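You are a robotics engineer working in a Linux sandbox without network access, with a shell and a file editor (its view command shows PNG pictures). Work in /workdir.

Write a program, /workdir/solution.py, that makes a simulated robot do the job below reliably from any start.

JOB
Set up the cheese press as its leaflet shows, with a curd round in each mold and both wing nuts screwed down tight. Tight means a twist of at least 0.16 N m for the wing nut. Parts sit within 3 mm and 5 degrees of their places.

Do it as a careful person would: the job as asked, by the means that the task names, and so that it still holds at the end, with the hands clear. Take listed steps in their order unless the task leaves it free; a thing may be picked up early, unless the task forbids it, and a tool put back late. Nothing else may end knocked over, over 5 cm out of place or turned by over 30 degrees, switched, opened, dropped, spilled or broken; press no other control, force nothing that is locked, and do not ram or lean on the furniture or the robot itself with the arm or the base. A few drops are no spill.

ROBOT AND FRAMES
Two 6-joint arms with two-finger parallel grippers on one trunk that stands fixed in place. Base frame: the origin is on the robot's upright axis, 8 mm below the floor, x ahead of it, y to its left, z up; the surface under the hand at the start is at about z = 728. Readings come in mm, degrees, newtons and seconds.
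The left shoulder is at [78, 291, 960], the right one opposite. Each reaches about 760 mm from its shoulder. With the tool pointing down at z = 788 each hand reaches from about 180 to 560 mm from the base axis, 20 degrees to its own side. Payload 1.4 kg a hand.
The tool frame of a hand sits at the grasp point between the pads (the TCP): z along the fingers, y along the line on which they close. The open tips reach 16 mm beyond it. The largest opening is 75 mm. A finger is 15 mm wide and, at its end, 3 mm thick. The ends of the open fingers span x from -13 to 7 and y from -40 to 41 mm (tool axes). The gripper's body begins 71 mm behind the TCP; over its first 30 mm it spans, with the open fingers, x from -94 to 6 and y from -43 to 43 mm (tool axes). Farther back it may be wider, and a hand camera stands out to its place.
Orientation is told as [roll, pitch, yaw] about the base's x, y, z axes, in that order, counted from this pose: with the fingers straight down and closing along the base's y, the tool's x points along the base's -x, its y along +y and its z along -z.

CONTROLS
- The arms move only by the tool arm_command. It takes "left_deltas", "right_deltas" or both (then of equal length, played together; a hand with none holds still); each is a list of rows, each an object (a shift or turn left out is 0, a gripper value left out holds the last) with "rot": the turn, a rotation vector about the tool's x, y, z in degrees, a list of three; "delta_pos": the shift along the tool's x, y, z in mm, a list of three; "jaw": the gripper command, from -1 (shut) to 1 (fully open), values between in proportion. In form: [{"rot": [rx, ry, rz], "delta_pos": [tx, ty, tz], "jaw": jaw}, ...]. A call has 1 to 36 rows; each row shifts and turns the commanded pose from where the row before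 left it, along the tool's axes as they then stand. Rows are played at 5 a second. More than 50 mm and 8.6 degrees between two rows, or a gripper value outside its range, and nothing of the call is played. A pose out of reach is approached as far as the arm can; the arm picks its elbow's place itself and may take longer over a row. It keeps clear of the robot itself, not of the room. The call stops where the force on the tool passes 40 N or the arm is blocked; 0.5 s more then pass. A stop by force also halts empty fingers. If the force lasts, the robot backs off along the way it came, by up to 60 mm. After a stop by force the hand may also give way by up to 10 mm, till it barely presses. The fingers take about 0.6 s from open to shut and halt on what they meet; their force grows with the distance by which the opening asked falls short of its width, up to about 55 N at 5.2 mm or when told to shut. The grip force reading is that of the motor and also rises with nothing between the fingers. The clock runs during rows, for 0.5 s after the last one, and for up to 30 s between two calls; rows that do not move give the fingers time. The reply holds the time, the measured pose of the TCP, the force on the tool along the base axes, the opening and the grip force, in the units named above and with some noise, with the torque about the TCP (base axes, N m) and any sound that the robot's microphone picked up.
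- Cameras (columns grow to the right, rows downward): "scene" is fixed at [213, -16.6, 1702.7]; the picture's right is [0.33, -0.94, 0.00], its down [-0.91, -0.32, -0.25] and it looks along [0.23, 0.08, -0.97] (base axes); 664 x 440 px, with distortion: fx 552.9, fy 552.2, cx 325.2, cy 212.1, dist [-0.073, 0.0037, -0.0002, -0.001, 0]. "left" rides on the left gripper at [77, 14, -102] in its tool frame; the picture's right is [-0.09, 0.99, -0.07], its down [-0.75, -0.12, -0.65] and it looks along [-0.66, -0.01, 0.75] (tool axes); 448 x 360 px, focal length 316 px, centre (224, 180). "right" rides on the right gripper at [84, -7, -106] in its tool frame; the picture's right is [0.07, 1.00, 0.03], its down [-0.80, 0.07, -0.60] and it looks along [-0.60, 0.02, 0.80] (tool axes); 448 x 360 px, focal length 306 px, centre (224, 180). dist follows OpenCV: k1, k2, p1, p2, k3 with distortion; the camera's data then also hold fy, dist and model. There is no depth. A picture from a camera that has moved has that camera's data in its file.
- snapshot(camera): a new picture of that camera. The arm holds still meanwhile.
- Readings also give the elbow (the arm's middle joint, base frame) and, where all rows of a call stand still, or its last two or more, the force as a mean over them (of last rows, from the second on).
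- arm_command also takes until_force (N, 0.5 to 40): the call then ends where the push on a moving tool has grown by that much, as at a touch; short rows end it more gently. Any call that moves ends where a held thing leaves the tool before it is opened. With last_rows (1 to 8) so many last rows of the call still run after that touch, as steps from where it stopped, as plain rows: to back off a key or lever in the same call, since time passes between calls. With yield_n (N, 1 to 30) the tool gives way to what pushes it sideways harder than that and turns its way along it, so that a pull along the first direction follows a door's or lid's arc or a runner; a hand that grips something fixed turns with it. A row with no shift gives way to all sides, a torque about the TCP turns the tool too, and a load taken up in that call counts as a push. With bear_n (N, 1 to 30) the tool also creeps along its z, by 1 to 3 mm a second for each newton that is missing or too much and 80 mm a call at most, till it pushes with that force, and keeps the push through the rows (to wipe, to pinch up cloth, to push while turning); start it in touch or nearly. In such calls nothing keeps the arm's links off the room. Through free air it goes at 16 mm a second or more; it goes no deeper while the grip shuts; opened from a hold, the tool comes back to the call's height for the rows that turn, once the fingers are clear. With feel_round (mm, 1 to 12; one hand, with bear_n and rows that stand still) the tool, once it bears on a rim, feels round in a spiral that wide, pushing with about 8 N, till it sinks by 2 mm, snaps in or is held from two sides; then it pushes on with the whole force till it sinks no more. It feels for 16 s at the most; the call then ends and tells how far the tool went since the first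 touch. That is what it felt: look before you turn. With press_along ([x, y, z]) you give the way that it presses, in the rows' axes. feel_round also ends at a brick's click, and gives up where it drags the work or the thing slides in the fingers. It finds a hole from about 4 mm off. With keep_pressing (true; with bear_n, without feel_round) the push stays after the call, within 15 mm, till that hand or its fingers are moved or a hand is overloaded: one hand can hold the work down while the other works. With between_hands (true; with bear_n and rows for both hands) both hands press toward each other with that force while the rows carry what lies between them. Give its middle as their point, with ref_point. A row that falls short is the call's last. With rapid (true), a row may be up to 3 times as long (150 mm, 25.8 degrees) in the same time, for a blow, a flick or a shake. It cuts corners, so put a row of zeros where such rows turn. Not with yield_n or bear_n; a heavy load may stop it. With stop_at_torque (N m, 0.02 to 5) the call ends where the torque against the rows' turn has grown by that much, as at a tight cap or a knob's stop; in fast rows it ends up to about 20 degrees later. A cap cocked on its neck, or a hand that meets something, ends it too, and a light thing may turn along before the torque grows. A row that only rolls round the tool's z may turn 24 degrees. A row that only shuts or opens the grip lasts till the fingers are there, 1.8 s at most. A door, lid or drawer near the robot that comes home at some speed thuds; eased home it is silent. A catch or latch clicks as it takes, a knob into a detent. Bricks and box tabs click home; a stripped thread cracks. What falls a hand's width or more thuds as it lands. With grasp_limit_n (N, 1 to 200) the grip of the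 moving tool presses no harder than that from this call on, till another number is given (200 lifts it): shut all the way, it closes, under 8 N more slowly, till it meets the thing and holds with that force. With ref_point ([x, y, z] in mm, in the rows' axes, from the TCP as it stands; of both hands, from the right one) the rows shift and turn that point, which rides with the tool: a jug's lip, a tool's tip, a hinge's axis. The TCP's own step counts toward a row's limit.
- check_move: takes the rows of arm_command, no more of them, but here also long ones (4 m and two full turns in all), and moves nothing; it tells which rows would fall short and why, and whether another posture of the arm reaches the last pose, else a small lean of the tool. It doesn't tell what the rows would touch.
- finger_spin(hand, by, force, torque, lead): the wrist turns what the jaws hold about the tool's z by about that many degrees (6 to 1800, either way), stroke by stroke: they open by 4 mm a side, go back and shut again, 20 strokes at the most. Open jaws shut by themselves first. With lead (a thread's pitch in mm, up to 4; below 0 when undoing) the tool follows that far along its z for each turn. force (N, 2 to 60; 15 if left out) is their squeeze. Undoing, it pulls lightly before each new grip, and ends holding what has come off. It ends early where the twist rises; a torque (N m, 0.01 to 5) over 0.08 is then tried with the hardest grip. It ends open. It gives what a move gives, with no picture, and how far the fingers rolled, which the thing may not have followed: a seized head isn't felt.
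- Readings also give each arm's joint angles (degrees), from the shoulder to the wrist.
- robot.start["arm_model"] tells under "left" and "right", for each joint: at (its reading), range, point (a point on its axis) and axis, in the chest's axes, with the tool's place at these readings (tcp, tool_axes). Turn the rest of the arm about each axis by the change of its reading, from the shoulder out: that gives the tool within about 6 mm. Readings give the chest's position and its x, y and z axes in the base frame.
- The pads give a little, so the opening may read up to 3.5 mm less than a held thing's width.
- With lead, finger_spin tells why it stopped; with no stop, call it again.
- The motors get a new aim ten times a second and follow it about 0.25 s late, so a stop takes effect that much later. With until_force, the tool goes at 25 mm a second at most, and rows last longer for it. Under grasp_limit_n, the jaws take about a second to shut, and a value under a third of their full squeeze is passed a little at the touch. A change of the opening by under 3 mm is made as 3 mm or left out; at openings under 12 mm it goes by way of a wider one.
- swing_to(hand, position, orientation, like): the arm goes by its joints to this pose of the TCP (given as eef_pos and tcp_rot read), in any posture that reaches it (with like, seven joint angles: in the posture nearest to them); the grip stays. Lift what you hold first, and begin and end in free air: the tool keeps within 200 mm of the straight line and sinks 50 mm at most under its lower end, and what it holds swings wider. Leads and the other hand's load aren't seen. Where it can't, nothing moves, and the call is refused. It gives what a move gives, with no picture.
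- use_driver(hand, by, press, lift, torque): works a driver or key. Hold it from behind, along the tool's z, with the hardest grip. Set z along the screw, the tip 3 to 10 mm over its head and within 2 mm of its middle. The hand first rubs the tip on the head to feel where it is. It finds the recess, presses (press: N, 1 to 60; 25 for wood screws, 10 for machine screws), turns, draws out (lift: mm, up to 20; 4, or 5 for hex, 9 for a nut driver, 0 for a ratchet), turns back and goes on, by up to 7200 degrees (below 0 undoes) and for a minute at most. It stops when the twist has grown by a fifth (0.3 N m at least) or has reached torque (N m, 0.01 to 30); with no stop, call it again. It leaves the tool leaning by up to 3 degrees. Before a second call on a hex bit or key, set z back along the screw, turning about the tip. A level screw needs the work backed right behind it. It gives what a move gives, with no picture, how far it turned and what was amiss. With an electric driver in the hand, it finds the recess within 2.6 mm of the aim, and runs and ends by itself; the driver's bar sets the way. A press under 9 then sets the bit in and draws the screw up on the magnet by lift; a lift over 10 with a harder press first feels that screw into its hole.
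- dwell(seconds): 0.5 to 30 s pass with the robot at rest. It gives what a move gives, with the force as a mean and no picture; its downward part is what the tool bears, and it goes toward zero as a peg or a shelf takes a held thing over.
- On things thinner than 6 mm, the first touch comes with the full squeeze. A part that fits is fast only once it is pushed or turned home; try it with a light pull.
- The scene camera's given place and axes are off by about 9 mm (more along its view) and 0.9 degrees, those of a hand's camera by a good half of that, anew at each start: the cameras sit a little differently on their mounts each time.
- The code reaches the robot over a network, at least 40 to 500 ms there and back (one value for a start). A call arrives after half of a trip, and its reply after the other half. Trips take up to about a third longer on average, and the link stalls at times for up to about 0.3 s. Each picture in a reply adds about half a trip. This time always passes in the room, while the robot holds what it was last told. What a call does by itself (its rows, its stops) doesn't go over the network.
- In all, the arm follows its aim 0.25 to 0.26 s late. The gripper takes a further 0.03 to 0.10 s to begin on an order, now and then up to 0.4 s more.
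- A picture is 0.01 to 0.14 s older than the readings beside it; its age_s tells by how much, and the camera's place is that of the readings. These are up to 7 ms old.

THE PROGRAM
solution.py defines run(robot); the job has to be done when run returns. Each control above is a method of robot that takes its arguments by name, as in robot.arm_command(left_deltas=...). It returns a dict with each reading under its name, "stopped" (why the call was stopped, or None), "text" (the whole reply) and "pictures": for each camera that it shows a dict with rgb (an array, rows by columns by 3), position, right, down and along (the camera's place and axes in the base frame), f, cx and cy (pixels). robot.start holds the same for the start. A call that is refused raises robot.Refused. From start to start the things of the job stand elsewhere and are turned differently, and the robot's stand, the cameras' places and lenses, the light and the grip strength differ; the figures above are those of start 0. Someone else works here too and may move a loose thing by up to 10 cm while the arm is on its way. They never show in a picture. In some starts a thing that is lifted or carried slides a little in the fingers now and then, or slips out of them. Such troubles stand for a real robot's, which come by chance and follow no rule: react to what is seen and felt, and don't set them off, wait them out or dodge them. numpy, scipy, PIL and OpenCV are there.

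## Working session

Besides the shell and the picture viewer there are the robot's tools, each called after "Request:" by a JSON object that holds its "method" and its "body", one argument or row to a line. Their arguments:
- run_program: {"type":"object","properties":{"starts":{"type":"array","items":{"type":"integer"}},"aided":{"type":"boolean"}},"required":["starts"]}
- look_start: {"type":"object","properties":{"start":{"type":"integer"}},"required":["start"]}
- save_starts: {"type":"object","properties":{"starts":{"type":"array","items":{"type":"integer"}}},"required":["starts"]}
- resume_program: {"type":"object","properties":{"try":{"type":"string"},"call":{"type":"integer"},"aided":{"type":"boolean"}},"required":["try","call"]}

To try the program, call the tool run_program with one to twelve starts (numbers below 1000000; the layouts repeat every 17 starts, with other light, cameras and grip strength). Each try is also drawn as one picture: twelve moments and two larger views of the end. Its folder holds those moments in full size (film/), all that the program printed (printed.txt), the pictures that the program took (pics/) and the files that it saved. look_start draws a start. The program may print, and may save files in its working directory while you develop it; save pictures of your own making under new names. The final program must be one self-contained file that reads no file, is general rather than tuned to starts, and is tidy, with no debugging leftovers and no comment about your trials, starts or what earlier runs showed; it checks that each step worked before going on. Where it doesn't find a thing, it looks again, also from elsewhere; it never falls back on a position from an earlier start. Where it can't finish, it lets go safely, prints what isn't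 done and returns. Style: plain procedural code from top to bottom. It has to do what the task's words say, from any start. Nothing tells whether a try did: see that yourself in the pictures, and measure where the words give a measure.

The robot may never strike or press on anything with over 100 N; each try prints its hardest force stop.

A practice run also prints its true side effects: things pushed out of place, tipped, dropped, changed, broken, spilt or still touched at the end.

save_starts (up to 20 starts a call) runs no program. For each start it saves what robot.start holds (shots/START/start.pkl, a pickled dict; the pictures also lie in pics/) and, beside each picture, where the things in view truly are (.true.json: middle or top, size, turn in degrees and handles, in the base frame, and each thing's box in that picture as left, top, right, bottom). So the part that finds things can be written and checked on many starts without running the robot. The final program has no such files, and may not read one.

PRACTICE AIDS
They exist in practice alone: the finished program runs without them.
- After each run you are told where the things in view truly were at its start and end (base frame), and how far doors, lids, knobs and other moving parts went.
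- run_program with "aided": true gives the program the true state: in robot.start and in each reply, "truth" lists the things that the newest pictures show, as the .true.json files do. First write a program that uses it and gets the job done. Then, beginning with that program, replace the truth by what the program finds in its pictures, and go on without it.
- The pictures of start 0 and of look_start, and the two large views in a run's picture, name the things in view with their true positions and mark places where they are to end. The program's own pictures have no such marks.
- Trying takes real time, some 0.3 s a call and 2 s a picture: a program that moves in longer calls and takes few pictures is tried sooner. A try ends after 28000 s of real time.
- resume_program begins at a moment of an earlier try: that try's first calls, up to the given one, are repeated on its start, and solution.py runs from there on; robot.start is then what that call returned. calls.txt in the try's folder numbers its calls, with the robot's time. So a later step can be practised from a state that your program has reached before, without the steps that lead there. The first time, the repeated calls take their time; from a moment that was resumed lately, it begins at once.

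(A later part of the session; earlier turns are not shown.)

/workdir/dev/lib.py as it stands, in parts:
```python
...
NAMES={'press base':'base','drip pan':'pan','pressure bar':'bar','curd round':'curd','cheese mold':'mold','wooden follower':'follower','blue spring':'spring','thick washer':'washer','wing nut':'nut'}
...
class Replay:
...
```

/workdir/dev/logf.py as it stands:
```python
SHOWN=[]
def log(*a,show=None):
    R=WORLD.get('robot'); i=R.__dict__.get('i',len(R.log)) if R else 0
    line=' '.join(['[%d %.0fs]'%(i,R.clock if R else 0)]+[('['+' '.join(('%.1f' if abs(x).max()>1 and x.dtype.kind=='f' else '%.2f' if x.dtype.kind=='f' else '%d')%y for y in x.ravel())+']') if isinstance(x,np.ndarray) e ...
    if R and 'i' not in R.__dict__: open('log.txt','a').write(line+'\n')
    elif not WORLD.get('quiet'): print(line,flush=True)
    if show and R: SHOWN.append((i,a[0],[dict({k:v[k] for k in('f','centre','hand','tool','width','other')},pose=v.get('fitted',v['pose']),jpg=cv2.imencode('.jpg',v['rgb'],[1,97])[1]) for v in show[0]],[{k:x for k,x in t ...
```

```bash
cd /workdir/src && cat p6_plan.py p4_move.py
```

```text
# ---------------------------------------------------------------- planning ways and grips

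# Balls that cover an arm with some room to spare: link, place on it, radius.
ARM_BALLS = [*[(1, (0, 0, z), 55) for z in (190, 264)], *[(2, (x, 0, 55), 48) for x in (40, 95, 150, 200, 245)],
             *[(3, (x, 0, -74), 42) for x in (0, 35, 65)], (3, (30, 0, -35), 42),
             *[(6, (-44, 0, z), 37) for z in (-100, -125, -150)],
             *[(6, (x, y, -74), 17) for x in np.linspace(-83, -9, 5) for y in np.linspace(-38, 38, 5)],
             *[(6, (x, 0, -125), 16) for x in (0, 20, 40, 60)]]
CAMERA_RADIUS = 20
WIDEST = 475


def finger_balls(opening):
    balls = []
    for z in (14.7, 11, 6, 0, -8, -18, -30, -43, -54):
        least, most, _, back = (np.interp(-z, -FINGER[:, 0], column) for column in FINGER.T[1:])
        count = 2 + int((most - least - back) / max(0.7 * back, 5))
        balls += [(x, side * (opening + back) / 2, z, back / 2) for side in (1, -1)
                  for x in np.linspace(least + back / 2, most - back / 2, count)]
    return np.array(balls)


def arm_balls(hand, postures, opening, loaded=True):
    """The places (posture, ball, xyz) and radii of balls that cover an arm and what it holds."""
    arm, links = ARMS[hand], chain(hand, postures, foot_error(hand))
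    on_tool = [finger_balls(opening), [[*point(mount(hand), -13 * Z), CAMERA_RADIUS]]]
    if loaded and arm['held']:
        skin = carry(arm['hold'], SHAPES[arm['held']['kind']]['skin'] * arm['held']['size'])
        on_tool.append(np.c_[skin, np.zeros(len(skin))])
    on_tool = np.vstack(on_tool)
    places = [carry(links[link], np.array([place], float)) for link, place, _ in ARM_BALLS]
    return (np.concatenate([carry(links[6], on_tool[:, :3]), *places], -2),
            np.r_[on_tool[:, 3], [radius for _, _, radius in ARM_BALLS]])


def map_clutter(bare):
    """A cautious guess at the height of whatever stands beside and behind the board."""
    board, points = WORLD['board'], at_height(PLAN, ground(PLAN) + 10)
    ahead = board['pose'][:2, 1] * np.sign(board['pose'][0, 1])
    behind = (PLAN - board['pose'][:2, 3]) @ ahead > -169 * board['size'][1]
    clutter = ndimage.binary_opening((bare < 0.15) & (off_board(PLAN) > 5) & behind, iterations=2)
    for thing in WORLD['things']:
        clutter &= distance(thing, points) > 25
    breadth = ndimage.maximum_filter(ndimage.distance_transform_edt(clutter), 25) * CELL
    WORLD['clutter'] = np.maximum(clutter * np.minimum(1.5 * breadth, 60), behind * (off_board(PLAN) - 130))
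    WORLD['to_clutter'] = ndimage.distance_transform_edt(WORLD['clutter'] < 25) * CELL


def on_map(name, points):
    cells = np.clip(((points[..., :2] - PLAN[0, 0]) / CELL).astype(int), 0, np.array(PLAN.shape[:2]) - 1)
    return WORLD[name][cells[..., 0], cells[..., 1]]


def clearance(hand, postures, opening, things, loaded=True):
    """The least gap between the arm and its surroundings in each posture.

    Not loaded, it rates grips: the fingers may then graze the ground, and an idle other arm counts as parked.
    """
    arm, other = ARMS[hand], ARMS[OTHER[hand]]
    points, radii = arm_balls(hand, postures, opening, loaded)
    above = points[..., 2] - WORLD['board']['pose'][2, 3]
    clutter = on_map('clutter', points)
    as_read = forward(hand, postures + arm['angles'] - arm['posture']) @ inv(tool_at(hand, postures))
    x, y, z = np.moveaxis(carry(as_read, points), -1, 0)
    gaps = np.min([np.where(clutter > 0, above + BOARD_THICKNESS - clutter, 99), WIDEST - abs(y),
                   np.hypot(np.maximum(x - PLATE_FRONT, 0), z - np.clip(z, PLATE_LOW, PLATE_HIGH)),
                   np.maximum(np.hypot(x - 60, abs(y) - 300) - 60, abs(z - 920) - 70),
                   np.hypot(x + 40, np.maximum(abs(y) - 40, 0)) - 85], 0)
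    for thing in things:
        near = norm(points - middle(thing), axis=-1) < SHAPES[thing['kind']]['reach'] + radii + 30
        gaps[near] = np.minimum(gaps[near], distance(thing, points[near]))
    for posture in (other['posture'], *other['ahead']) if loaded or other['held'] else [PARKED[OTHER[hand]]]:
        places, sizes = arm_balls(OTHER[hand], posture, other['width'])
        near = ((points > places.min(0) - 110) & (points < places.max(0) + 110)).all(-1)
        gaps[near] = np.minimum(gaps[near], (cdist(points[near], places) - sizes).min(1))
    to_ground = np.minimum(np.maximum(above, off_board(points)), above + BOARD_THICKNESS) - radii
    return np.minimum(gaps - radii, to_ground if loaded else 2.5 * to_ground + 3.5).min(1)


def joint_room(postures):
    """How many degrees the joint nearest to its limit has left; below zero if out of reach."""
    room = np.minimum(postures - LOWEST, HIGHEST - postures).min(-1)
    return np.nan_to_num(np.minimum(room, (postures[..., 2] + 66) / 2), nan=-99)


def room(hand, postures):
    return joint_room(postures - ARMS[hand]['calibration'][:6])


def lying_about(but=None):
    return [thing for thing in WORLD['things']
            if thing is not but and all(thing is not arm['held'] for arm in ARMS.values())]


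def straight(hand, start, goal, step):
    """The postures that take the tool from one pose to another along a straight line."""
    shift, rotation = goal[:3, 3] - start[:3, 3], turn_of(goal[:3, :3] @ start[:3, :3].T)
    count = 1 + int(max(norm(shift), 3 * norm(rotation)) / step)
    return posture_for(hand, np.array([frame(start[:3, 3] + shift * part, turn(rotation * part) @ start[:3, :3])
                                       for part in np.linspace(0, 1, count + 1)[1:]]))


def ways_to(hand, goal):
    """Lists of postures that lead to a goal: level ones for a loaded hand, then many by length."""
    arm, chance = ARMS[hand], np.random.default_rng(0)
    start, ways = arm['posture'], [[]]
    for _ in range(400):
        marks = np.sort(chance.choice([0, 0, 0.2, 0.5, 0.8, 1, 1], chance.integers(1, 4)))
        stops = start + np.outer(marks, goal - start)
        inward, upward, aside = chance.random((3, len(stops), 1)) ** 1.5
        stops += (HOME - stops) * ([0, 1, 1, 1, 0.5, 0] * inward + [0.6, 0, 0, 0, 0, 0] * aside ** 3)
        stops -= upward * [0, 40, 0, 0, 0, 0]
        if room(hand, stops).min() > 0 and stops[:, 1].min() > -35:
            ways.append(list(np.repeat(stops, 2, 0)))
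    ways.sort(key=lambda way: sum(norm(step * [1, 1, 1, 0.7, 0.5, 0.3]) + 3 for step in np.diff([start, *way, goal], axis=0)))
    ends = arm['tool'], tool_at(hand, goal)
    for rise in (140, 100, 70, 45, 20, 0) if arm['held'] else ():
        up, over = (shifted(end, Z * (max(ends[0][2, 3], ends[1][2, 3]) + rise - end[2, 3])) for end in ends)
        way = np.vstack([straight(hand, a, b, 30) for a, b in ((ends[0], up), (up, over), (over, ends[1]))])
        if room(hand, way).min() > 0 and abs(np.diff(way, axis=0)).max() < 30:
            ways.insert(0, list(way))
    return ways


def travel(hand, goal, rest=2):
    """Takes the first way to a posture that keeps well clear of everything, or else the clearest."""
    arm, best, best_gap = ARMS[hand], None, -np.inf
    for way in ways_to(hand, goal):
        postures = np.vstack([arm['posture'], subdivide(hand, [arm['posture'], *way, goal], 20)])
        gaps = clearance(hand, postures, max(arm['width'], arm['opening']), lying_about())
        gone = 0.3 * np.r_[0, norm(np.diff(tool_at(hand, postures)[:, :3, 3], axis=0), axis=1).cumsum()]
        wanted = np.minimum(np.minimum(gaps[0] + gone, gaps[-1] + gone[-1] - gone) - 5, 22)
        if (gaps - wanted).min() > best_gap and (gaps > np.minimum(wanted, 3)).all():
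            best, best_gap = way, (gaps - wanted).min()
        if best_gap >= 0:
            break
    if best is None:
        raise RuntimeError(f'no free way for the {hand} arm')
    step = 44 if not arm['held'] else 14 if arm['held']['kind'] == 'base' else 32
    stopped = follow(hand, [*best, goal], step, rest)
    if stopped and (stopped != 'out of reach' or abs(arm['posture'] - goal).max() > 8):
        raise RuntimeError(f'the {hand} arm was stopped: {stopped}')


def within_reach(hand, tool):
    """A pose of the tool, turned by a few degrees if the arm does not reach it otherwise."""
    leans = sorted(itertools.product(range(-9, 10, 3), repeat=3), key=norm)
    tools = tool @ [frame(rotation=turn(lean)) for lean in leans]
    reached = room(hand, posture_for(hand, tools)) > -2
    if not reached.any():
        raise RuntimeError(f'the {hand} arm does not reach')
    return tools[reached.argmax()]


def slide(hand, tool, step=12, **options):
    postures = straight(hand, ARMS[hand]['tool'], within_reach(hand, tool), 0.9 * step)
    return follow(hand, postures[np.isfinite(postures).all(1)], step * 2, **options)


def grip_on(place, depth, rotation):
    """A tool pose in a thing's frame that has a place between the fingers, depth mm past the TCP."""
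    return frame(place, rotation @ DOWN) @ frame([-np.interp(depth, [0, 13], [-2, 2]), 0, -depth])


# Where each kind is held: place, depth between the fingers, turn of the hand, width, handicap.
HANDLES = {
    'base': [((ROD_X, 0, z), -2, turn(Z * spin), 2 * ROD_RADIUS, 3 * abs(np.cos(np.radians(spin))))
             for z in (110, 150) for spin in range(0, 360, 30)],
    'pan': [((x, 36.2, 10), 11, turn(Z * spin), 3, abs(x) / 8) for x in range(-32, 33, 8) for spin in (0, 180)],
    'bar': [((x, 0, 10), 8, turn(0 * Z), 30.6, abs(x) / 8) for x in range(-36, 37, 12)],
    'curd': [((0, 0, 22), depth, turn(0 * Z), 46, depth / 3) for depth in (6, 12)],
    'mold': [((0, 0, z), 6, turn(0 * Z), 55.7, (46 - z) / 7) for z in (46, 32)],
    'follower': [((0, 0, 32), 7, turn(0 * Z), 22, 0)],
    'spring': [((0, 0, z), depth, turn(0 * Z), 17, depth / 2) for z, depth in ((15, 8), (15, 12))],
    'washer': [((0, 0, 5.2), 12.5, turn(0 * Z), 24, 0)],
    'nut': [((0, 0, 14.4), 8, turn(Z * 90), WING_SPAN, 0), ((0, 0, 5.5), 12.5, turn(0 * Z), 15.5, 3),
            *[((0, 0, 5.8), 12, turn(X * 90) @ turn(Z * spin), OVER_HUB, 0) for spin in (0, 180)]]}
STEEPEST = {'pan': 30, 'bar': 40, 'washer': 50, 'nut': 50, 'base': 80}


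def grips(thing):
    """The ways to hold a thing: the tool's pose in its frame, the width held, and a handicap.

    For a thing that is awkward to get at, skewed copies of them are added.
    """
    kind = thing['kind']
    steepest, scale = STEEPEST.get(kind, 110), WORLD['scale']
    skews = [np.zeros(6), *np.random.default_rng(0).uniform(-1, 1, (24 * thing['awkward'], 6))]
    found = [(grip_on(np.array(place) * scale, depth, rotation @ turn(Y * pitch) @ turn(skew[:3] * [14, 5, 14]))
              @ frame(skew[3:] * [2, 0, 2]), width * scale,
              handicap + abs(pitch) / (30 if kind == 'base' else 10) + 3 * norm(skew))
             for place, depth, rotation, width, handicap in HANDLES[kind]
             for pitch in range(-steepest, steepest + 1, 5 if steepest == 50 else 10) for skew in skews]
    return [np.array(column) for column in zip(*found)]


def symmetries(thing):
    """The turns in its own frame that leave a thing looking the same."""
    kind, centre = thing['kind'], SHAPES[thing['kind']]['middle'] * Z * thing['size']
    spins = range(0, 360, 15 if is_round(kind) else 180)
    flips = (0, 180) if kind in ('bar', 'curd', 'mold', 'spring', 'washer') else (0,)
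    return np.array([frame(centre, turn(Z * spin) @ turn(X * flip)) @ frame(-centre) for flip in flips for spin in spins])


def way_out(tools):
    """The direction in which open fingers leave a thing: between upward and backward."""
    closing = tools[..., :3, 1]
    return unit(Z - closing * closing[..., 2:] - tools[..., :3, 2])


def shifted(poses, shift):
    moved = poses.copy()
    moved[..., :3, 3] += shift
    return moved


def rate_tools(hand, stages, opening, things):
    """How good each of many tool poses is; stages holds them and the poses that the hand passes with them."""
    postures = posture_for(hand, np.array(stages))
    spare = room(hand, postures).min(0)
    gaps = np.where(spare > 0, 7.0, -4)
    for stage in postures:
        left = np.flatnonzero(gaps > -4)
        for batch in (left[first:first + 2000] for first in range(0, len(left), 2000)):
            gaps[batch] = np.minimum(gaps[batch], clearance(hand, stage[batch], opening, things, False))
    worth = -12 * np.exp(-gaps / 2.5) - 12 / (np.clip(spare, 0, 12) + 2) - abs(postures[..., 5].mean(0)) / 120
    return np.where(gaps > -4, worth, -np.inf)


def rate_grips(hand, thing, poses, moves, slack, things, wanted=True):
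    """For each wanted grip on a thing at any of these poses: the best tool pose and its worth.

    The fingers stand open by slack; the hand makes the given moves, or goes along its way out if none.
    """
    holds, widths, _ = grips(thing)
    copies = (np.array(poses)[:, None] @ symmetries(thing)).reshape(-1, 4, 4)
    tools = copies @ holds[:, None]
    worth = np.full(tools.shape[:2], -np.inf)
    for width in np.unique(widths):
        chosen = ((widths == width) & wanted)[:, None] & (tools[..., 2, 2] < -0.1)
        some = tools[chosen]
        stages = [move @ some for move in moves] or [shifted(some, back * way_out(some)) for back in (0, 15, 45)]
        worth[chosen] = rate_tools(hand, stages, min(width + slack, OPENING), things)
    if not moves:
        worth -= 8 * screened(middle(thing) - 10 * X, (tools @ mount(hand))[..., :3, 3] + 15 * Z)
        for tried in ARMS[hand]['tried']:
            worth -= 5 * (norm((tools - tried) * [50, 50, 50, 1], axis=(-2, -1)) < 35)
    return tools[np.arange(len(tools)), worth.argmax(1)], worth.max(1)


# ---------------------------------------------------------------- moving an arm

FRICTION = np.array([0.25, 1.0, 0.55, 0.6, 0.55, 0.55])
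STIFFNESS = np.array([80, 80, 80, 10, 10, 10])
OPENING = 75.0


def note(reply):
    for hand, arm in ARMS.items():
        arm.update(angles=read_angles(reply, hand), width=reply[hand + '_grip_width'],
                   force=np.array(reply[hand + '_contact_force']),
                   torque=np.array(reply[hand + '_wrist_torque']))
        arm['posture'] = true_angles(hand, arm['angles'], arm['way'])
        arm['tool'] = tool_at(hand, arm['posture'])
        if arm['held']:
            thing, closing = arm['held'], arm['hold'][1, :3]
            thing['pose'] = arm['tool'] @ arm['hold']
            if thing['kind'] == 'curd':
                give = np.clip(1 - arm['width'] / (45 * WORLD['scale']), 0, 0.25)
                thing['squash'] = frame(rotation=np.eye(3) - give * np.outer(closing, closing))


def tool_at(hand, posture):
    return chain(hand, posture, foot_error(hand))[-1]


def posture_for(hand, tool):
    return inverse(hand, inv(foot_error(hand)) @ tool)


def rows_through(hand, commands):
    poses = forward(hand, np.vstack([ARMS[hand]['command'], commands]))
    return [dict(delta_pos=step[:3, 3].round(4).tolist(), rot=turn_of(step[:3, :3]).round(4).tolist())
            for step in inv(poses[:-1]) @ poses[1:]]


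def send(hand, commands, **options):
    """Plays motor commands, one a row. Gives the reason of a stop, or None."""
    arm = ARMS[hand]
    for first in range(0, len(commands), 36):
        rows = rows_through(hand, commands[first:first + 36])
        rows[0]['jaw'] = 2 * arm['opening'] / OPENING - 1
        reply = WORLD['robot'].arm_command(**{hand + '_deltas': rows}, **options)
        arm['command'] = commands[first + len(rows) - 1]
        note(reply)
        if reply['stopped']:
            arm['command'] = arm['angles']
            return reply['stopped']
        if 'out of reach' in reply['text']:
            restart_command(hand, reply)
            return 'out of reach'
    return None


def restart_command(hand, reply):
    """Makes the measured pose the commanded one, after a call that left the command unknown."""
    ARMS[hand]['command'] = read_angles(reply, hand)
    try:
        note(WORLD['robot'].swing_to(hand=hand, position=reply[hand + '_eef_pos'],
                                     orientation=reply[hand + '_tcp_rot']))
    except WORLD['robot'].Refused:
        note(reply)


def subdivide(hand, postures, step):
    """The postures of a way, without its first, with no more than step mm between two."""
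    fine = []
    for a, b in zip(postures, postures[1:]):
        tools = forward(hand, np.linspace(a, b, 9))
        moves = inv(tools[:-1]) @ tools[1:]
        turns = np.degrees(norm(moves[:, :3, :3] - np.eye(3), axis=(1, 2)) / np.sqrt(2))
        most = 8 * max(norm(moves[:, :3, 3], axis=1).max(), 5.8 * turns.max())
        fine += list(np.linspace(a, b, int(max(most, 4 * abs(b - a).max()) / step) + 2)[1:])
    return np.array(fine)


def droop(hand, posture):
    """By how much the joints give under the weight of what the hand bears."""
    arm = ARMS[hand]
    if not arm['load']:
        return 0
    links = chain(hand, posture)
    lever = np.degrees(jacobian(links, (links[-1] @ arm['hold'])[:3, 3])[2]) / 1000
    return np.degrees(arm['load'] * lever / STIFFNESS)


def follow(hand, postures, step=44, rest=2, free=True, **options):
    """Goes through true postures, leading each joint by what its friction holds it back.

    What a move in free air falls short by corrects the friction and sag expected from then on.
    """
    arm = ARMS[hand]
    commands, before = [arm['command']], arm['posture']
    for posture in subdivide(hand, [arm['posture'], *postures], step):
        arm['way'] = np.clip(arm['way'] + (posture - before) / 0.15, -1, 1)
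        before, aim = posture, motor_angles(hand, posture) + GEAR_LAG * arm['way']
        lead = arm['friction'] * arm['way'] + arm['sag'] + droop(hand, posture)
        commands.append(np.clip(aim + lead, LOWEST, HIGHEST))
    moved = abs(aim - arm['angles']) > 0.8
    commands = subdivide(hand, commands, 48)
    stopped = send(hand, np.vstack([commands] + [commands[-1]] * rest), **options)
    if free and rest and not stopped:
        short = np.clip(aim - arm['angles'], -3, 3) * moved
        arm['sag'] = arm['sag'] + short - 0.8 * np.clip(short, -0.3, 0.3)
        arm['friction'] = np.maximum(arm['friction'] + 0.15 * np.clip(short, -0.4, 0.4) * arm['way'], 0)
    return stopped


def set_jaws(hand, opening, force=200):
    ARMS[hand]['opening'] = min(opening, OPENING)
    send(hand, np.tile(ARMS[hand]['command'], (3, 1)), grasp_limit_n=force)


def look(hand):
    arm = ARMS[hand]
    picture = WORLD['robot'].snapshot(camera=hand)['pictures'][hand]
    return make_view(hand, picture, arm['angles'], arm['way'], arm['width'])


def begin(robot):
    WORLD.update(robot=robot, level=np.eye(4), scale=1.0, doubt=0.03, things=[], base=None,
                 chance=np.random.default_rng(0))
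    for hand in HANDS:
        angles = read_angles(robot.start, hand)
        ARMS[hand] = dict(calibration=CALIBRATION, command=angles, way=np.zeros(6), friction=FRICTION,
                          sag=np.zeros(6), cast=np.zeros(3), opening=OPENING, held=None, load=0, ahead=[], tried=[],
                          mount=inv(forward(hand, angles)) @ camera_pose(robot.start['pictures'][hand]))
    note(robot.start)


MIRROR = {'left': np.ones(6), 'right': np.array([-1, 1, 1, 1, -1, -1])}
HOME = np.array([0, -15, 22, -12, 0, 0])
PARKED = {hand: MIRROR[hand] * [24, -22, 24, -10, 0, 0] for hand in HANDS}
SURVEY = np.array([[-4, 1, 13, -13, 0, 4], [-6, 20, -8, -12, 0, -54], [-6, -4, 24, -46, -2, -93],
                   [-15, 12, 3, -29, -20, -89], [-36, 21, -3, -46, -2, -108], [-34, 41, -40, -8, -21, -27],
                   [-32, 18, -6, -13, 0, 77], [-31, 3, 12, -33, 18, 95], [-52, 33, -28, -7, 14, 50],
                   [-39, 18, -2, -6, -2, 9], [-42, -5, 23, -22, 26, 13], [-4, -10, 26, -25, -29, 10]])


def survey():
    """Overlapping pictures of the whole work place from both hands, high above all things."""
    views = []
    for hand in HANDS:
        follow(hand, [HOME * MIRROR[hand]])
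    for hand in HANDS:
        for posture in SURVEY * MIRROR[hand]:
            follow(hand, [posture], rest=3)
            views.append(look(hand))
        follow(hand, [HOME * MIRROR[hand]])
    return views
```

```bash
cd /workdir/dev && cat lg.sh && ls .. && ls ../tries 2>/dev/null | tail -8; bash lg.sh 027_start126 700 1300 'STEP|MISHAP|sight|review|SET|catch|take|stroke' 200 | head -70
```

```text
# lg.sh run from to [pattern]
awk -F'[][ ]' "(\$2>=$2 && \$2<=$3)" /workdir/runs/*$1/log.txt | grep -E "${4:-.}" | sed -E 's/^\[([0-9]+) [0-9]+s\]/\1/' | cut -c1-${5:-170}
dev
pics
runs
shots
solution.py
src
src_026
start0
717 review [-1.1 -1.4 0.2] 0.65
727 SET nut 84.40 [-0.27 -0.02 0.19] 0.69 0.39 [0.26 0.39 0.00 0.41] [3 89 0 78]
727 SET washer -84.40 [-1.5 -0.1 -1.0] 0.88 0.39 [0.38 0.37 0.42 0.00] [79 79 78 0]
727 STEP 16 ('nut', 84.4)
729 stroke 215 216 [84.2 -0.2 168.6] 0.61 0.31
741 MISHAP the press is not where it was
791 review [-0.6 -1.2 -0.1] 0.66
801 SET nut 84.40 [0.35 0.90 -0.03] 2.48 0.36 [0.00 0.38 0.00 0.36] [0 83 0 76]
801 SET washer -84.40 [-0.74 0.81 -0.87] 1.92 0.42 [0.39 0.34 0.43 0.58] [76 79 78 55]
801 STEP 17 ('nut', 84.4)
803 stroke 215 218 [84.3 0.3 168.7] 0.61 0.32
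815 stroke 215 219 [84.1 0.4 168.9] 0.57 0.25
827 stroke 215 216 [84.3 -0.1 167.6] 0.62 0.26
838 MISHAP the press is not where it was
890 review [-1.3 -1.8 0.4] 0.64
900 SET nut 84.40 [-0.5 0.2 -2.2] 0.31 0.38 [0.00 0.41 0.00 0.37] [0 89 0 78]
900 SET washer -84.40 [-0.8 0.6 -1.0] 0.63 0.39 [0.36 0.40 0.42 0.00] [79 80 79 0]
900 STEP 18 ('nut', 84.4)
902 MISHAP the press is not where it was
955 review [1.3 -1.0 -0.4] 0.68
965 SET nut 84.40 [-0.4 0.1 -1.3] 1.52 0.38 [0.00 0.41 0.00 0.38] [0 82 0 75]
965 SET washer -84.40 [-1.0 0.9 -0.9] 0.92 0.41 [0.37 0.34 0.43 0.55] [75 80 78 63]
965 STEP 19 ('nut', 84.4)
967 stroke 215 217 [83.8 0.1 167.0] 0.57 0.31
978 stroke 215 219 [84.0 0.2 167.1] 0.60 0.29
990 stroke 215 215 [84.1 0.3 166.6] 0.60 0.28
1002 stroke 215 217 [84.1 0.2 166.0] 0.56 0.34
1013 stroke 215 218 [84.2 -0.1 164.9] 0.59 0.29
1026 stroke 215 219 [84.1 0.5 165.4] 0.57 0.27
1046 stroke 215 216 [84.0 0.7 165.0] 0.57 0.34
1065 stroke 215 217 [84.4 0.2 163.4] 0.60 0.34
1084 stroke 215 216 [84.5 0.0 162.6] 0.58 0.36
1096 STEP 20 ('nut', -84.4)
1096 take nut [378.8 211.1 740.9] tilt 89 left 45 -8.5 [0.17 -0.22 -0.96] 
1132 take nut [432.0 -215.2 743.2] tilt 0 right 10 -4.2 [-0.00 -0.00 -1.00] 
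1147 sight base [-1.4 -0.6 2.2] [0.69 0.46] nut [0.33 -0.83 0.14] [-0.50 0.20 0.47] [0.74 0.56] [76 69] 1.000
1152 sight base [-1.4 -0.0 0.8] [0.71 0.53] nut [0.38 -0.33 -0.89] [0.03 0.04 0.18] [0.73 0.39] [73 70] 1.004
1156 sight base [-0.84 0.21 0.28] [0.71 0.45] nut [0.32 -0.57 -0.41] [-0.2 0.2 1.1] [0.69 0.43] [75 71] 1.007
1160 sight base [-1.1 -0.6 0.1] [0.61 0.40] nut [0.04 0.05 -0.34] [-0.73 -0.06 -0.10] [0.69 0.37] [76 69] 1.011
1166 sight base [1.7 -1.5 -1.1] [0.43 0.40] nut [-1.3 1.0 0.0] [0.46 0.83 -0.83] [0.72 0.37] [73 60] 1.006
1166 catch [-0.9 2.2 -0.9]
1170 sight base [-0.87 0.03 -0.08] [0.69 0.38] nut [-0.14 -0.04 -0.59] [0.4 1.1 -0.0] [0.71 0.57] [75 71] 1.011
1174 sight base [0.30 0.78 0.55] [0.72 0.43] nut [0.37 -0.34 -0.10] [0.17 -0.05 0.04] [0.72 0.45] [73 71] 1.011
1178 sight base [-0.16 0.18 -0.35] [0.68 0.44] nut [0.24 -0.17 -0.43] [-0.29 -0.04 0.25] [0.74 0.43] [75 72] 1.013
1184 sight base [0.7 -2.1 -0.0] [0.48 0.45] nut [-1.2 1.1 0.8] [0.2 0.2 -1.9] [0.68 0.36] [74 62] 1.002
1184 catch [0.2 2.4 -0.5]
1188 sight base [0.16 0.19 -0.58] [0.47 0.41] nut [-0.1 0.3 -1.1] [-0.21 0.36 0.83] [0.72 0.49] [75 71] 1.010
1192 sight base [0.4 0.5 1.2] [0.55 0.44] nut [0.21 -0.34 -0.71] [-0.76 -0.27 0.52] [0.69 0.48] [73 70] 1.012
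1196 sight base [0.25 -0.45 0.06] [0.41 0.57] nut [0.13 -0.57 0.27] [-0.35 0.14 0.04] [0.77 0.45] [75 71] 1.010
1200 sight base [0.55 -0.10 -0.14] [0.68 0.54] nut [0.21 -0.26 -0.24] [-0.56 -0.52 -0.06] [0.71 0.44] [73 72] 1.010
1204 sight base [-0.75 0.18 0.19] [0.53 0.56] nut [0.31 -0.24 -0.04] [-0.82 -0.78 -0.71] [0.70 0.47] [75 72] 1.010
1208 sight base [0.30 -0.65 -0.05] [0.53 0.53] nut [0.12 -0.18 -0.16] [-0.60 -0.30 -0.25] [0.67 0.49] [75 70] 1.007
1212 sight base [-0.61 0.62 -0.05] [0.53 0.56] nut [0.34 -0.56 -0.37] [-0.66 -0.67 -0.26] [0.71 0.49] [72 71] 1.006
1216 sight base [-0.14 0.14 0.51] [0.48 0.54] nut [0.32 -0.51 -0.68] [-0.18 -0.21 0.61] [0.71 0.48] [72 71] 1.005
1220 sight base [-1.9 -0.6 0.1] [0.38 0.52] nut [0.12 -0.36 -0.44] [-1.6 -0.3 -0.3] [0.66 0.43] [75 70] 1.008
1224 sight base [-0.23 -0.14 -0.30] [0.43 0.52] nut [-0.02 -0.27 -0.64] [-1.3 -0.2 0.6] [0.64 0.37] [74 71] 1.009
1230 sight base [-1.3 0.3 0.0] [0.23 0.54] nut [0.23 0.29 0.64] [-0.25 0.06 -0.51] [0.68 0.37] [77 63] 1.001
1230 catch [-2.8 0.6 0.3]
1231 MISHAP the nut slipped out of the fingers
```

```bash
cd /workdir/dev && cat lib.py sh.py rp.py | head -230
```

```text
import glob,os,pickle,time,sys
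os.environ.setdefault('OPENBLAS_NUM_THREADS','1')
for _f in sorted(glob.glob('/workdir/src/p*.py')): exec(compile(open(_f).read(),_f,'exec'))
np.set_printoptions(precision=2,suppress=True,linewidth=200)
WORLD['level']=np.eye(4)
def oldlog(run,n):
    L=[e for e in pickle.load(open(f'/workdir/runs/{run}_start{n}/log.pkl','rb')) if e['h']!='scene']
    s=pickle.load(open(f'/workdir/shots/{n}/start.pkl','rb'))
    for h in HANDS: ARMS[h]=dict(calibration=CALIBRATION.copy(),mount=inv(forward(h,read_angles(s,h)))@camera_pose(s['pictures'][h]))
    V=[]
    for e in L:
        q=read_angles(e['r'],e['h']); v=make_view(e['h'],e['pic'],q,np.tanh((e['q']-q)/.2),e['r'][e['h']+'_grip_width']); v['tag']=e.get('tag','cal'); v['e']=e; V.append(v)
    return V
def grid(ims,cols,name='/workdir/dev/v.png',gamma=.8):
    ims=list(ims)
    while len(ims)%cols: ims.append(ims[0]*0)
    im=np.vstack([np.hstack(ims[i:i+cols]) for i in range(0,len(ims),cols)])
    cv2.imwrite(name,(255*(np.clip(im,0,255)/255.)**gamma).astype(np.uint8)[...,::-1])
NAMES={'press base':'base','drip pan':'pan','pressure bar':'bar','curd round':'curd','cheese mold':'mold','wooden follower':'follower','blue spring':'spring','thick washer':'washer','wing nut':'nut'}
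def overlay(v,things,size=300,pad=1.15,others=(),c=None,r=None,dots=True):
    c=middle(things[0]) if c is None else c; px,d=project(v,c); r=(r or SHAPES[things[0]['kind']]['reach']*pad)*v['f']/d; k=size/2/r
    M=np.array([[k,0,size/2-k*px[0]],[0,k,size/2-k*px[1]]]); im=cv2.warpAffine(v['rgb'],M,(size,size),flags=cv2.INTER_CUBIC)
    for t in things if dots else []:
        n,l,w=visible_edges(t,[v],[*things,*others])
        for p in project(v,carry(sized(t),l))[0]*k+M[:,2]: cv2.circle(im,(int(p[0]*16),int(p[1]*16)),12,(255,0,0),-1,cv2.LINE_AA,4)
    return im
def seen(t,V,n):
    c=middle(t); sk=carry(sized(t),SHAPES[t['kind']]['skin'])
    return sorted(V,key=lambda v:-sample(v['free'],project(v,sk[None])[0]).mean()**3/norm(v['pose'][:3,3]-c))[:n]
class End(BaseException): pass
class Replay:
    class Refused(Exception): pass
    def __init__(s,d,stop=None):
        d=sorted(glob.glob(f'/workdir/runs/*{d}'))[-1]; s.dir=d
        s.start,s.log=pickle.load(open(d+'/rec.pkl','rb')); s.i=0; s.stop=stop or len(s.log); s.clock=0; s.truth=s.start.get('truth')
        s.pics=[f for f in sorted(glob.glob(d+'/pics/*.png'),key=lambda f:int(os.path.basename(f).split('_')[0])) if not os.path.basename(f).startswith('000')]; s.k=0
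    def __getattr__(s,name):
        def call(**k):
            if s.i>=s.stop: raise End()
            kindof=lambda n,a: 2 if n=='snapshot' else 1 if 'grasp_limit_n' in a else 0
            if s.__dict__.get('loose'):
                while kindof(*s.log[s.i][:2])<kindof(name,k): s.lastmove=s.log[s.i][2]; note(s.lastmove); s.i+=1
                if kindof(*s.log[s.i][:2])>kindof(name,k): return s.lastmove
            n,a,o=s.log[s.i]
            if n!='snapshot': s.lastmove=o
            if n!=name or a.get('camera')!=k.get('camera'): print('DIVERGED at',s.i,n,name); raise End()
            s.i+=1
            if isinstance(o,str): raise s.Refused(o)
            o=dict(o); o['pictures']={c:dict(p) for c,p in o['pictures'].items()}
            for c,p in o['pictures'].items(): p['rgb']=cv2.imread(s.pics[s.k])[...,::-1].copy(); s.k+=1
            s.clock=o.get('clock',s.clock); s.last=o; s.truth=o.get('truth') or s.truth
            return o
        return call
def alltruth(R,upto=52):
    out=[]
    for n,a,o in R.log[:upto][::-1]:
        for t in (o.get('truth') or []) if n=='snapshot' else []:
            if 'centre' in t and not any(u['name']==t['name'] and norm(np.subtract(u['centre'],t['centre']))<20 for u in out): out.append(t)
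    return out
def save_state(name,V):
    pickle.dump(([{k:x for k,x in v.items() if k not in('looks','colour','edges','bins')} for v in V],ARMS,{k:x for k,x in WORLD.items() if k!='robot'}),open(f'/workdir/dev/cache/{name}.pkl','wb'))
def load_state(name):
    ARMS.clear()
    V,A,W=pickle.load(open(f'/workdir/dev/cache/{name}.pkl','rb')); ARMS.update(A); WORLD.update(W)
    for a in ARMS.values(): a.setdefault('ahead',[]); a.setdefault('load',0)
    for v in V: v.setdefault('other',(frame([0,0,3000]),75)); prepare_view(v)
    return V
exec(open('/workdir/dev/logf.py').read())
exec(open('/workdir/dev/ck.py').read())
def ck(run,name): restore(None,sorted(glob.glob(f'/workdir/runs/*{run}'))[-1]+f'/ck{name}.pkl'); return WORLD['things']
def shown(run):
    S=pickle.load(open(sorted(glob.glob(f'/workdir/runs/*{run}'))[-1]+'/shown.pkl','rb')); return S
def revive(v):
    v['rgb']=cv2.imdecode(v['jpg'],1); v['free']=gripper_free(v); v['edges']=edge_field(v['rgb'],v['free']); v['colour']=np.log(cv2.GaussianBlur(v['rgb'].astype(np.float32),(0,0),1.0)+10); return v
def topview(title='',k=.45):
    im=np.zeros(PLAN.shape[:2]+(3,),np.uint8)+90; im[off_board(PLAN)<0]=(60,110,130); im[WORLD['clutter']>0]=(60,40,40); im[PLAN[...,0]<170]//=2
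    im=cv2.resize(im[::-1,::-1],None,fx=CELL*k,fy=CELL*k,interpolation=cv2.INTER_NEAREST); H,W=im.shape[:2]
    C=dict(base=(170,110,50),pan=(240,240,240),bar=(220,150,120),curd=(240,220,60),mold=(200,200,200),follower=(130,70,20),spring=(30,30,255),washer=(0,0,0),nut=(255,0,255))
    for t in WORLD['things']:
        p=(carry(sized(t),SHAPES[t['kind']]['skin'])[:,:2]-PLAN[0,0])*k
        cv2.fillConvexPoly(im,cv2.convexHull(np.c_[W-p[:,1],H-p[:,0]].astype(np.int32)),C[t['kind']])
    cv2.putText(im,str(title),(4,16),0,.5,(255,255,0),1); return im
def replay(run,step,stop=None):
    ck(run,step); R=Replay(run,stop); R.i=WORLD['calls']; R.loose=True; R.k=sum(len(o['pictures']) for n,a,o in R.log[:R.i] if not isinstance(o,str)); WORLD['robot']=R; return R
def view_at(run,i,R=None):
    """view of call number i (1-based), with the state of a restored checkpoint"""
    R=R or Replay(run); k=sum(len(o['pictures']) for n,a,o in R.log[:i-1] if not isinstance(o,str))
    (h,p),=R.log[i-1][2]['pictures'].items(); p=dict(p,rgb=cv2.imread(R.pics[k])[...,::-1].copy())
    rs=[o for n,a,o in R.log[:i] if not isinstance(o,str) and 'left_eef_pos' in o]
    q=read_angles(rs[-1],h); way=np.zeros(6)
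    for o in rs[::-1]:
        d=q-read_angles(o,h); way=np.where((way==0)&(abs(d)>.2),np.sign(d),way)
        if way.all(): break
    held={g:ARMS[g]['held'] for g in HANDS}
    for g in HANDS: ARMS[g]['held']=None
    ARMS[h]['way']=way; note(rs[-1])
    for g in HANDS: ARMS[g]['held']=held[g]
    return make_view(h,p,q,way,ARMS[h]['width'])
# usage: sh.py run_start i j k ... [r=radius s=size c=cols both=1]: overlays of logged pictures
from lib import *
S=pickle.load(open(sorted(glob.glob(f'/workdir/runs/*{sys.argv[1]}'))[-1]+'/shown.pkl','rb')); I=[]
o=dict(a.split('=') for a in sys.argv[2:] if '=' in a)
for i,a,vs,ts in S:
    if str(i) in sys.argv[2:]:
        for v in vs:
            v['rgb']=cv2.imdecode(v['jpg'],1); v['free']=gripper_free(v)
            for dots in ([0,1] if 'both' in o else [int(o.get('d',1))]):
                im=overlay(v,ts,int(o.get('s',400)),r=float(o.get('r',0)) or max(30,SHAPES[ts[0]['kind']]['reach']*1.1),dots=dots); cv2.putText(im,f'{i} {a} {v["hand"]}',(4,14),0,.5,(255,255,0),1); I.append(im)
grid(I,min(len(I),int(o.get('c',4))))
# rp.py run ck [stop]: replay one step with the current code
from lib import *
import lib,warnings,traceback; warnings.simplefilter('ignore')
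R=replay(sys.argv[1],sys.argv[2],int(sys.argv[3]) if len(sys.argv)>3 else None)
try: next_step()
except End: print('end')
except RuntimeError as e: print(e,[f.name for f in traceback.extract_tb(e.__traceback__)][2:])
```

```bash
cd /workdir/dev && python sh.py 027_start126 815 1166 1184 1230 r=45 s=330 c=4; bash lg.sh 027_start126 1147 1232 'lower|settle|turn|catch' 200 | head -70
```

```text
1148 lower [-0.93 -0.74 0.41] [-0.17 -0.28 -0.42] lead [0.65 0.51 -0.29] [2.4 1.8 1.8]
1150 lower [-0.8 1.0 2.6] [-0.32 0.00 0.08] lead [1.1 -0.1 -0.3] [0.8 0.1 4.1]
1152 settle [-1.7 -0.8 -0.4]
1154 lower [-0.7 -0.0 2.0] [-0.21 -0.08 -0.26] lead [1.5 -0.1 -0.3] [5.3 4.0 3.2]
1156 settle [-1.5 1.1 0.2]
1158 lower [1.0 0.9 2.1] [0.03 0.21 0.12] lead [0.96 -0.71 -0.29] [1.6 2.3 5.0]
1160 settle [1.1 -0.8 0.3]
1161 turn [-1.2 -0.0 -0.7] [-4.8 -3.6 -0.8] [-0.01 0.02 0.06]
1162 turn [-1.6 0.8 -1.9] [3.8 0.4 4.9] [0.31 0.07 0.09]
1163 turn [-3.5 0.3 -2.2] [4.1 1.5 4.0] [0.25 -0.10 0.04]
1166 catch [-0.9 2.2 -0.9]
1172 lower [-0.9 0.7 1.5] [-0.49 0.03 -0.41] lead [1.5 -1.1 -0.3] [3.0 2.3 1.9]
1174 settle [-2.0 0.7 -0.2]
1176 lower [0.7 -0.8 2.1] [-0.18 0.11 0.11] lead [1.1 -0.6 -0.3] [0.6 0.3 3.7]
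1178 settle [0.8 -0.3 1.2]
1179 turn [-1.9 1.9 -1.0] [-5.6 -3.9 -0.9] [0.02 -0.01 0.07]
1180 turn [-2.6 1.7 -1.3] [3.8 2.6 6.1] [0.22 -0.04 0.03]
1181 turn [-2.9 2.2 -1.5] [3.4 0.5 3.3] [0.24 -0.13 0.09]
1184 catch [0.2 2.4 -0.5]
1190 lower [-1.1 0.8 2.8] [-0.22 0.08 -0.37] lead [1.7 -1.0 -0.3] [2.3 3.4 2.2]
1192 settle [-2.3 0.8 -0.3]
1194 lower [0.2 0.2 1.6] [-0.25 0.22 -0.07] lead [1.6 -1.1 -0.3] [1.4 1.2 3.1]
1196 settle [0.5 -1.8 1.0]
1198 lower [-1.7 0.3 1.3] [-0.37 0.36 -0.49] lead [2.6 -1.3 -0.3] [2.9 2.5 2.7]
1200 settle [-1.8 0.1 0.2]
1202 lower [1.4 -0.6 2.4] [-0.33 0.09 0.22] lead [1.8 -0.9 -0.3] [0.3 -0.5 2.6]
1204 settle [1.1 -1.8 1.1]
1206 lower [0.9 -1.0 2.8] [0.19 -0.15 0.05] lead [1.2 -0.3 -0.3] [3.4 3.3 0.7]
1208 settle [1.4 -0.9 1.6]
1210 lower [-0.7 0.9 1.6] [-0.09 -0.01 -0.19] lead [1.6 -0.8 -0.3] [-1.3 0.0 2.6]
1212 settle [-1.8 -0.2 0.3]
1214 lower [-1.6 -0.1 2.2] [-0.67 0.36 -0.13] lead [2.6 -0.7 -0.3] [3.7 3.1 3.3]
1216 settle [-2.4 -0.7 -0.2]
1218 lower [0.6 -0.5 2.5] [-0.36 -0.08 -0.31] lead [2.2 -0.4 -0.3] [0.4 -0.6 2.6]
1220 settle [0.9 -2.7 0.9]
1222 lower [1.5 0.3 1.9] [-0.05 0.03 0.03] lead [1.3 -0.6 -0.3] [1.2 1.1 2.9]
1224 settle [1.4 0.4 0.6]
1225 turn [-2.1 -0.9 -0.4] [-4.6 -1.5 0.9] [-0.02 0.06 0.07]
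1226 turn [-2.4 -2.3 -0.3] [-3.1 -1.7 3.8] [0.06 -0.03 0.09]
1227 turn [-3.2 1.3 -0.5] [1.5 1.6 0.4] [0.04 0.07 0.01]
1230 catch [-2.8 0.6 0.3]
```

View /workdir/dev/v.png

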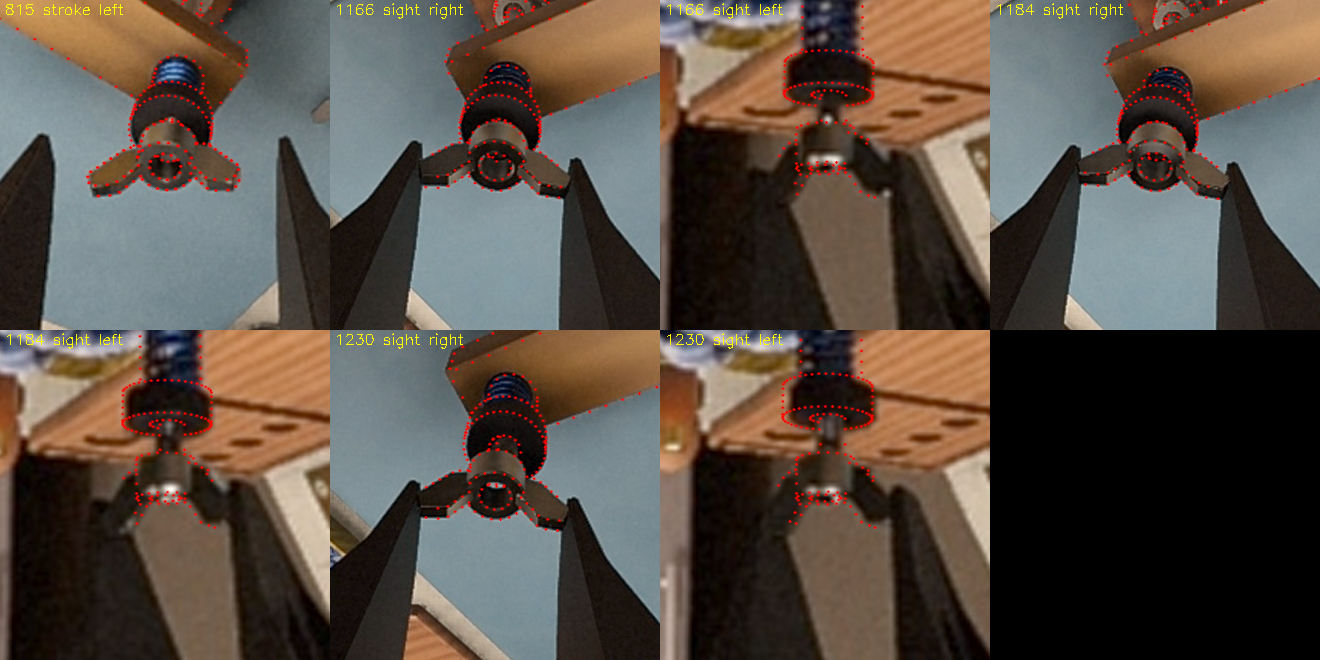

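```bash
cd /workdir/dev && cat tr.py; cat > t40.py <<'E'
# t40.py run from to kind: true place of the part in the true base frame at each snapshot
from lib import *
R=Replay(sys.argv[1]); a,b=int(sys.argv[2]),int(sys.argv[3])
for i,(n,k,o) in enumerate(R.log,1):
    if n=='snapshot' and a<=i<=b and not isinstance(o,str):
        print(i,k,[t for t in o['truth'] if NAMES.get(t['name']) in ('base',sys.argv[4])]); break
E
python t40.py 027_start126 1160 1170 nut
```

```text
# usage: tr.py run [names] : when things truly moved
from lib import *
R=Replay(sys.argv[1]); last={}
for i,(n,k,o) in enumerate(R.log):
    if n!='snapshot': continue
    for t in o.get('truth') or []:
        kind=NAMES.get(t['name'])
        if kind in sys.argv[2:] and all(norm(np.subtract(t['centre'],c))>1.5 or tl!=t['tilt'] for c,tl in last.setdefault(kind,[])[-(1 if COUNTS[kind]==1 else 99):]):
            last[kind].append((t['centre'],t['tilt'])); print(i+1,kind,*map(int,t['centre']),'yaw',t['yaw'],'tilt',t['tilt'],end=' | ')
print()
1160 {'camera': 'left'} [{'name': 'press base', 'centre': [358.0, 6.0, 829.0], 'size': [216.0, 102.0, 176.0], 'yaw': -92.0, 'tilt': 0, 'foot_top_z': [741.0, 917.0]}, {'name': 'wing nut', 'centre': [358.0, -77.0, 928.0], 'size': [41.0, 17.0, 21.0], 'yaw': -151.0, 'tilt': 1, 'foot_top_z': [917.0, 938.0]}, {'name': 'wing nut', 'centre': [361.0, 93.0, 918.0], 'size': [41.0, 17.0, 21.0], 'yaw': 53.0, 'tilt': 0, 'foot_top_z': [907.0, 928.0]}]
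```

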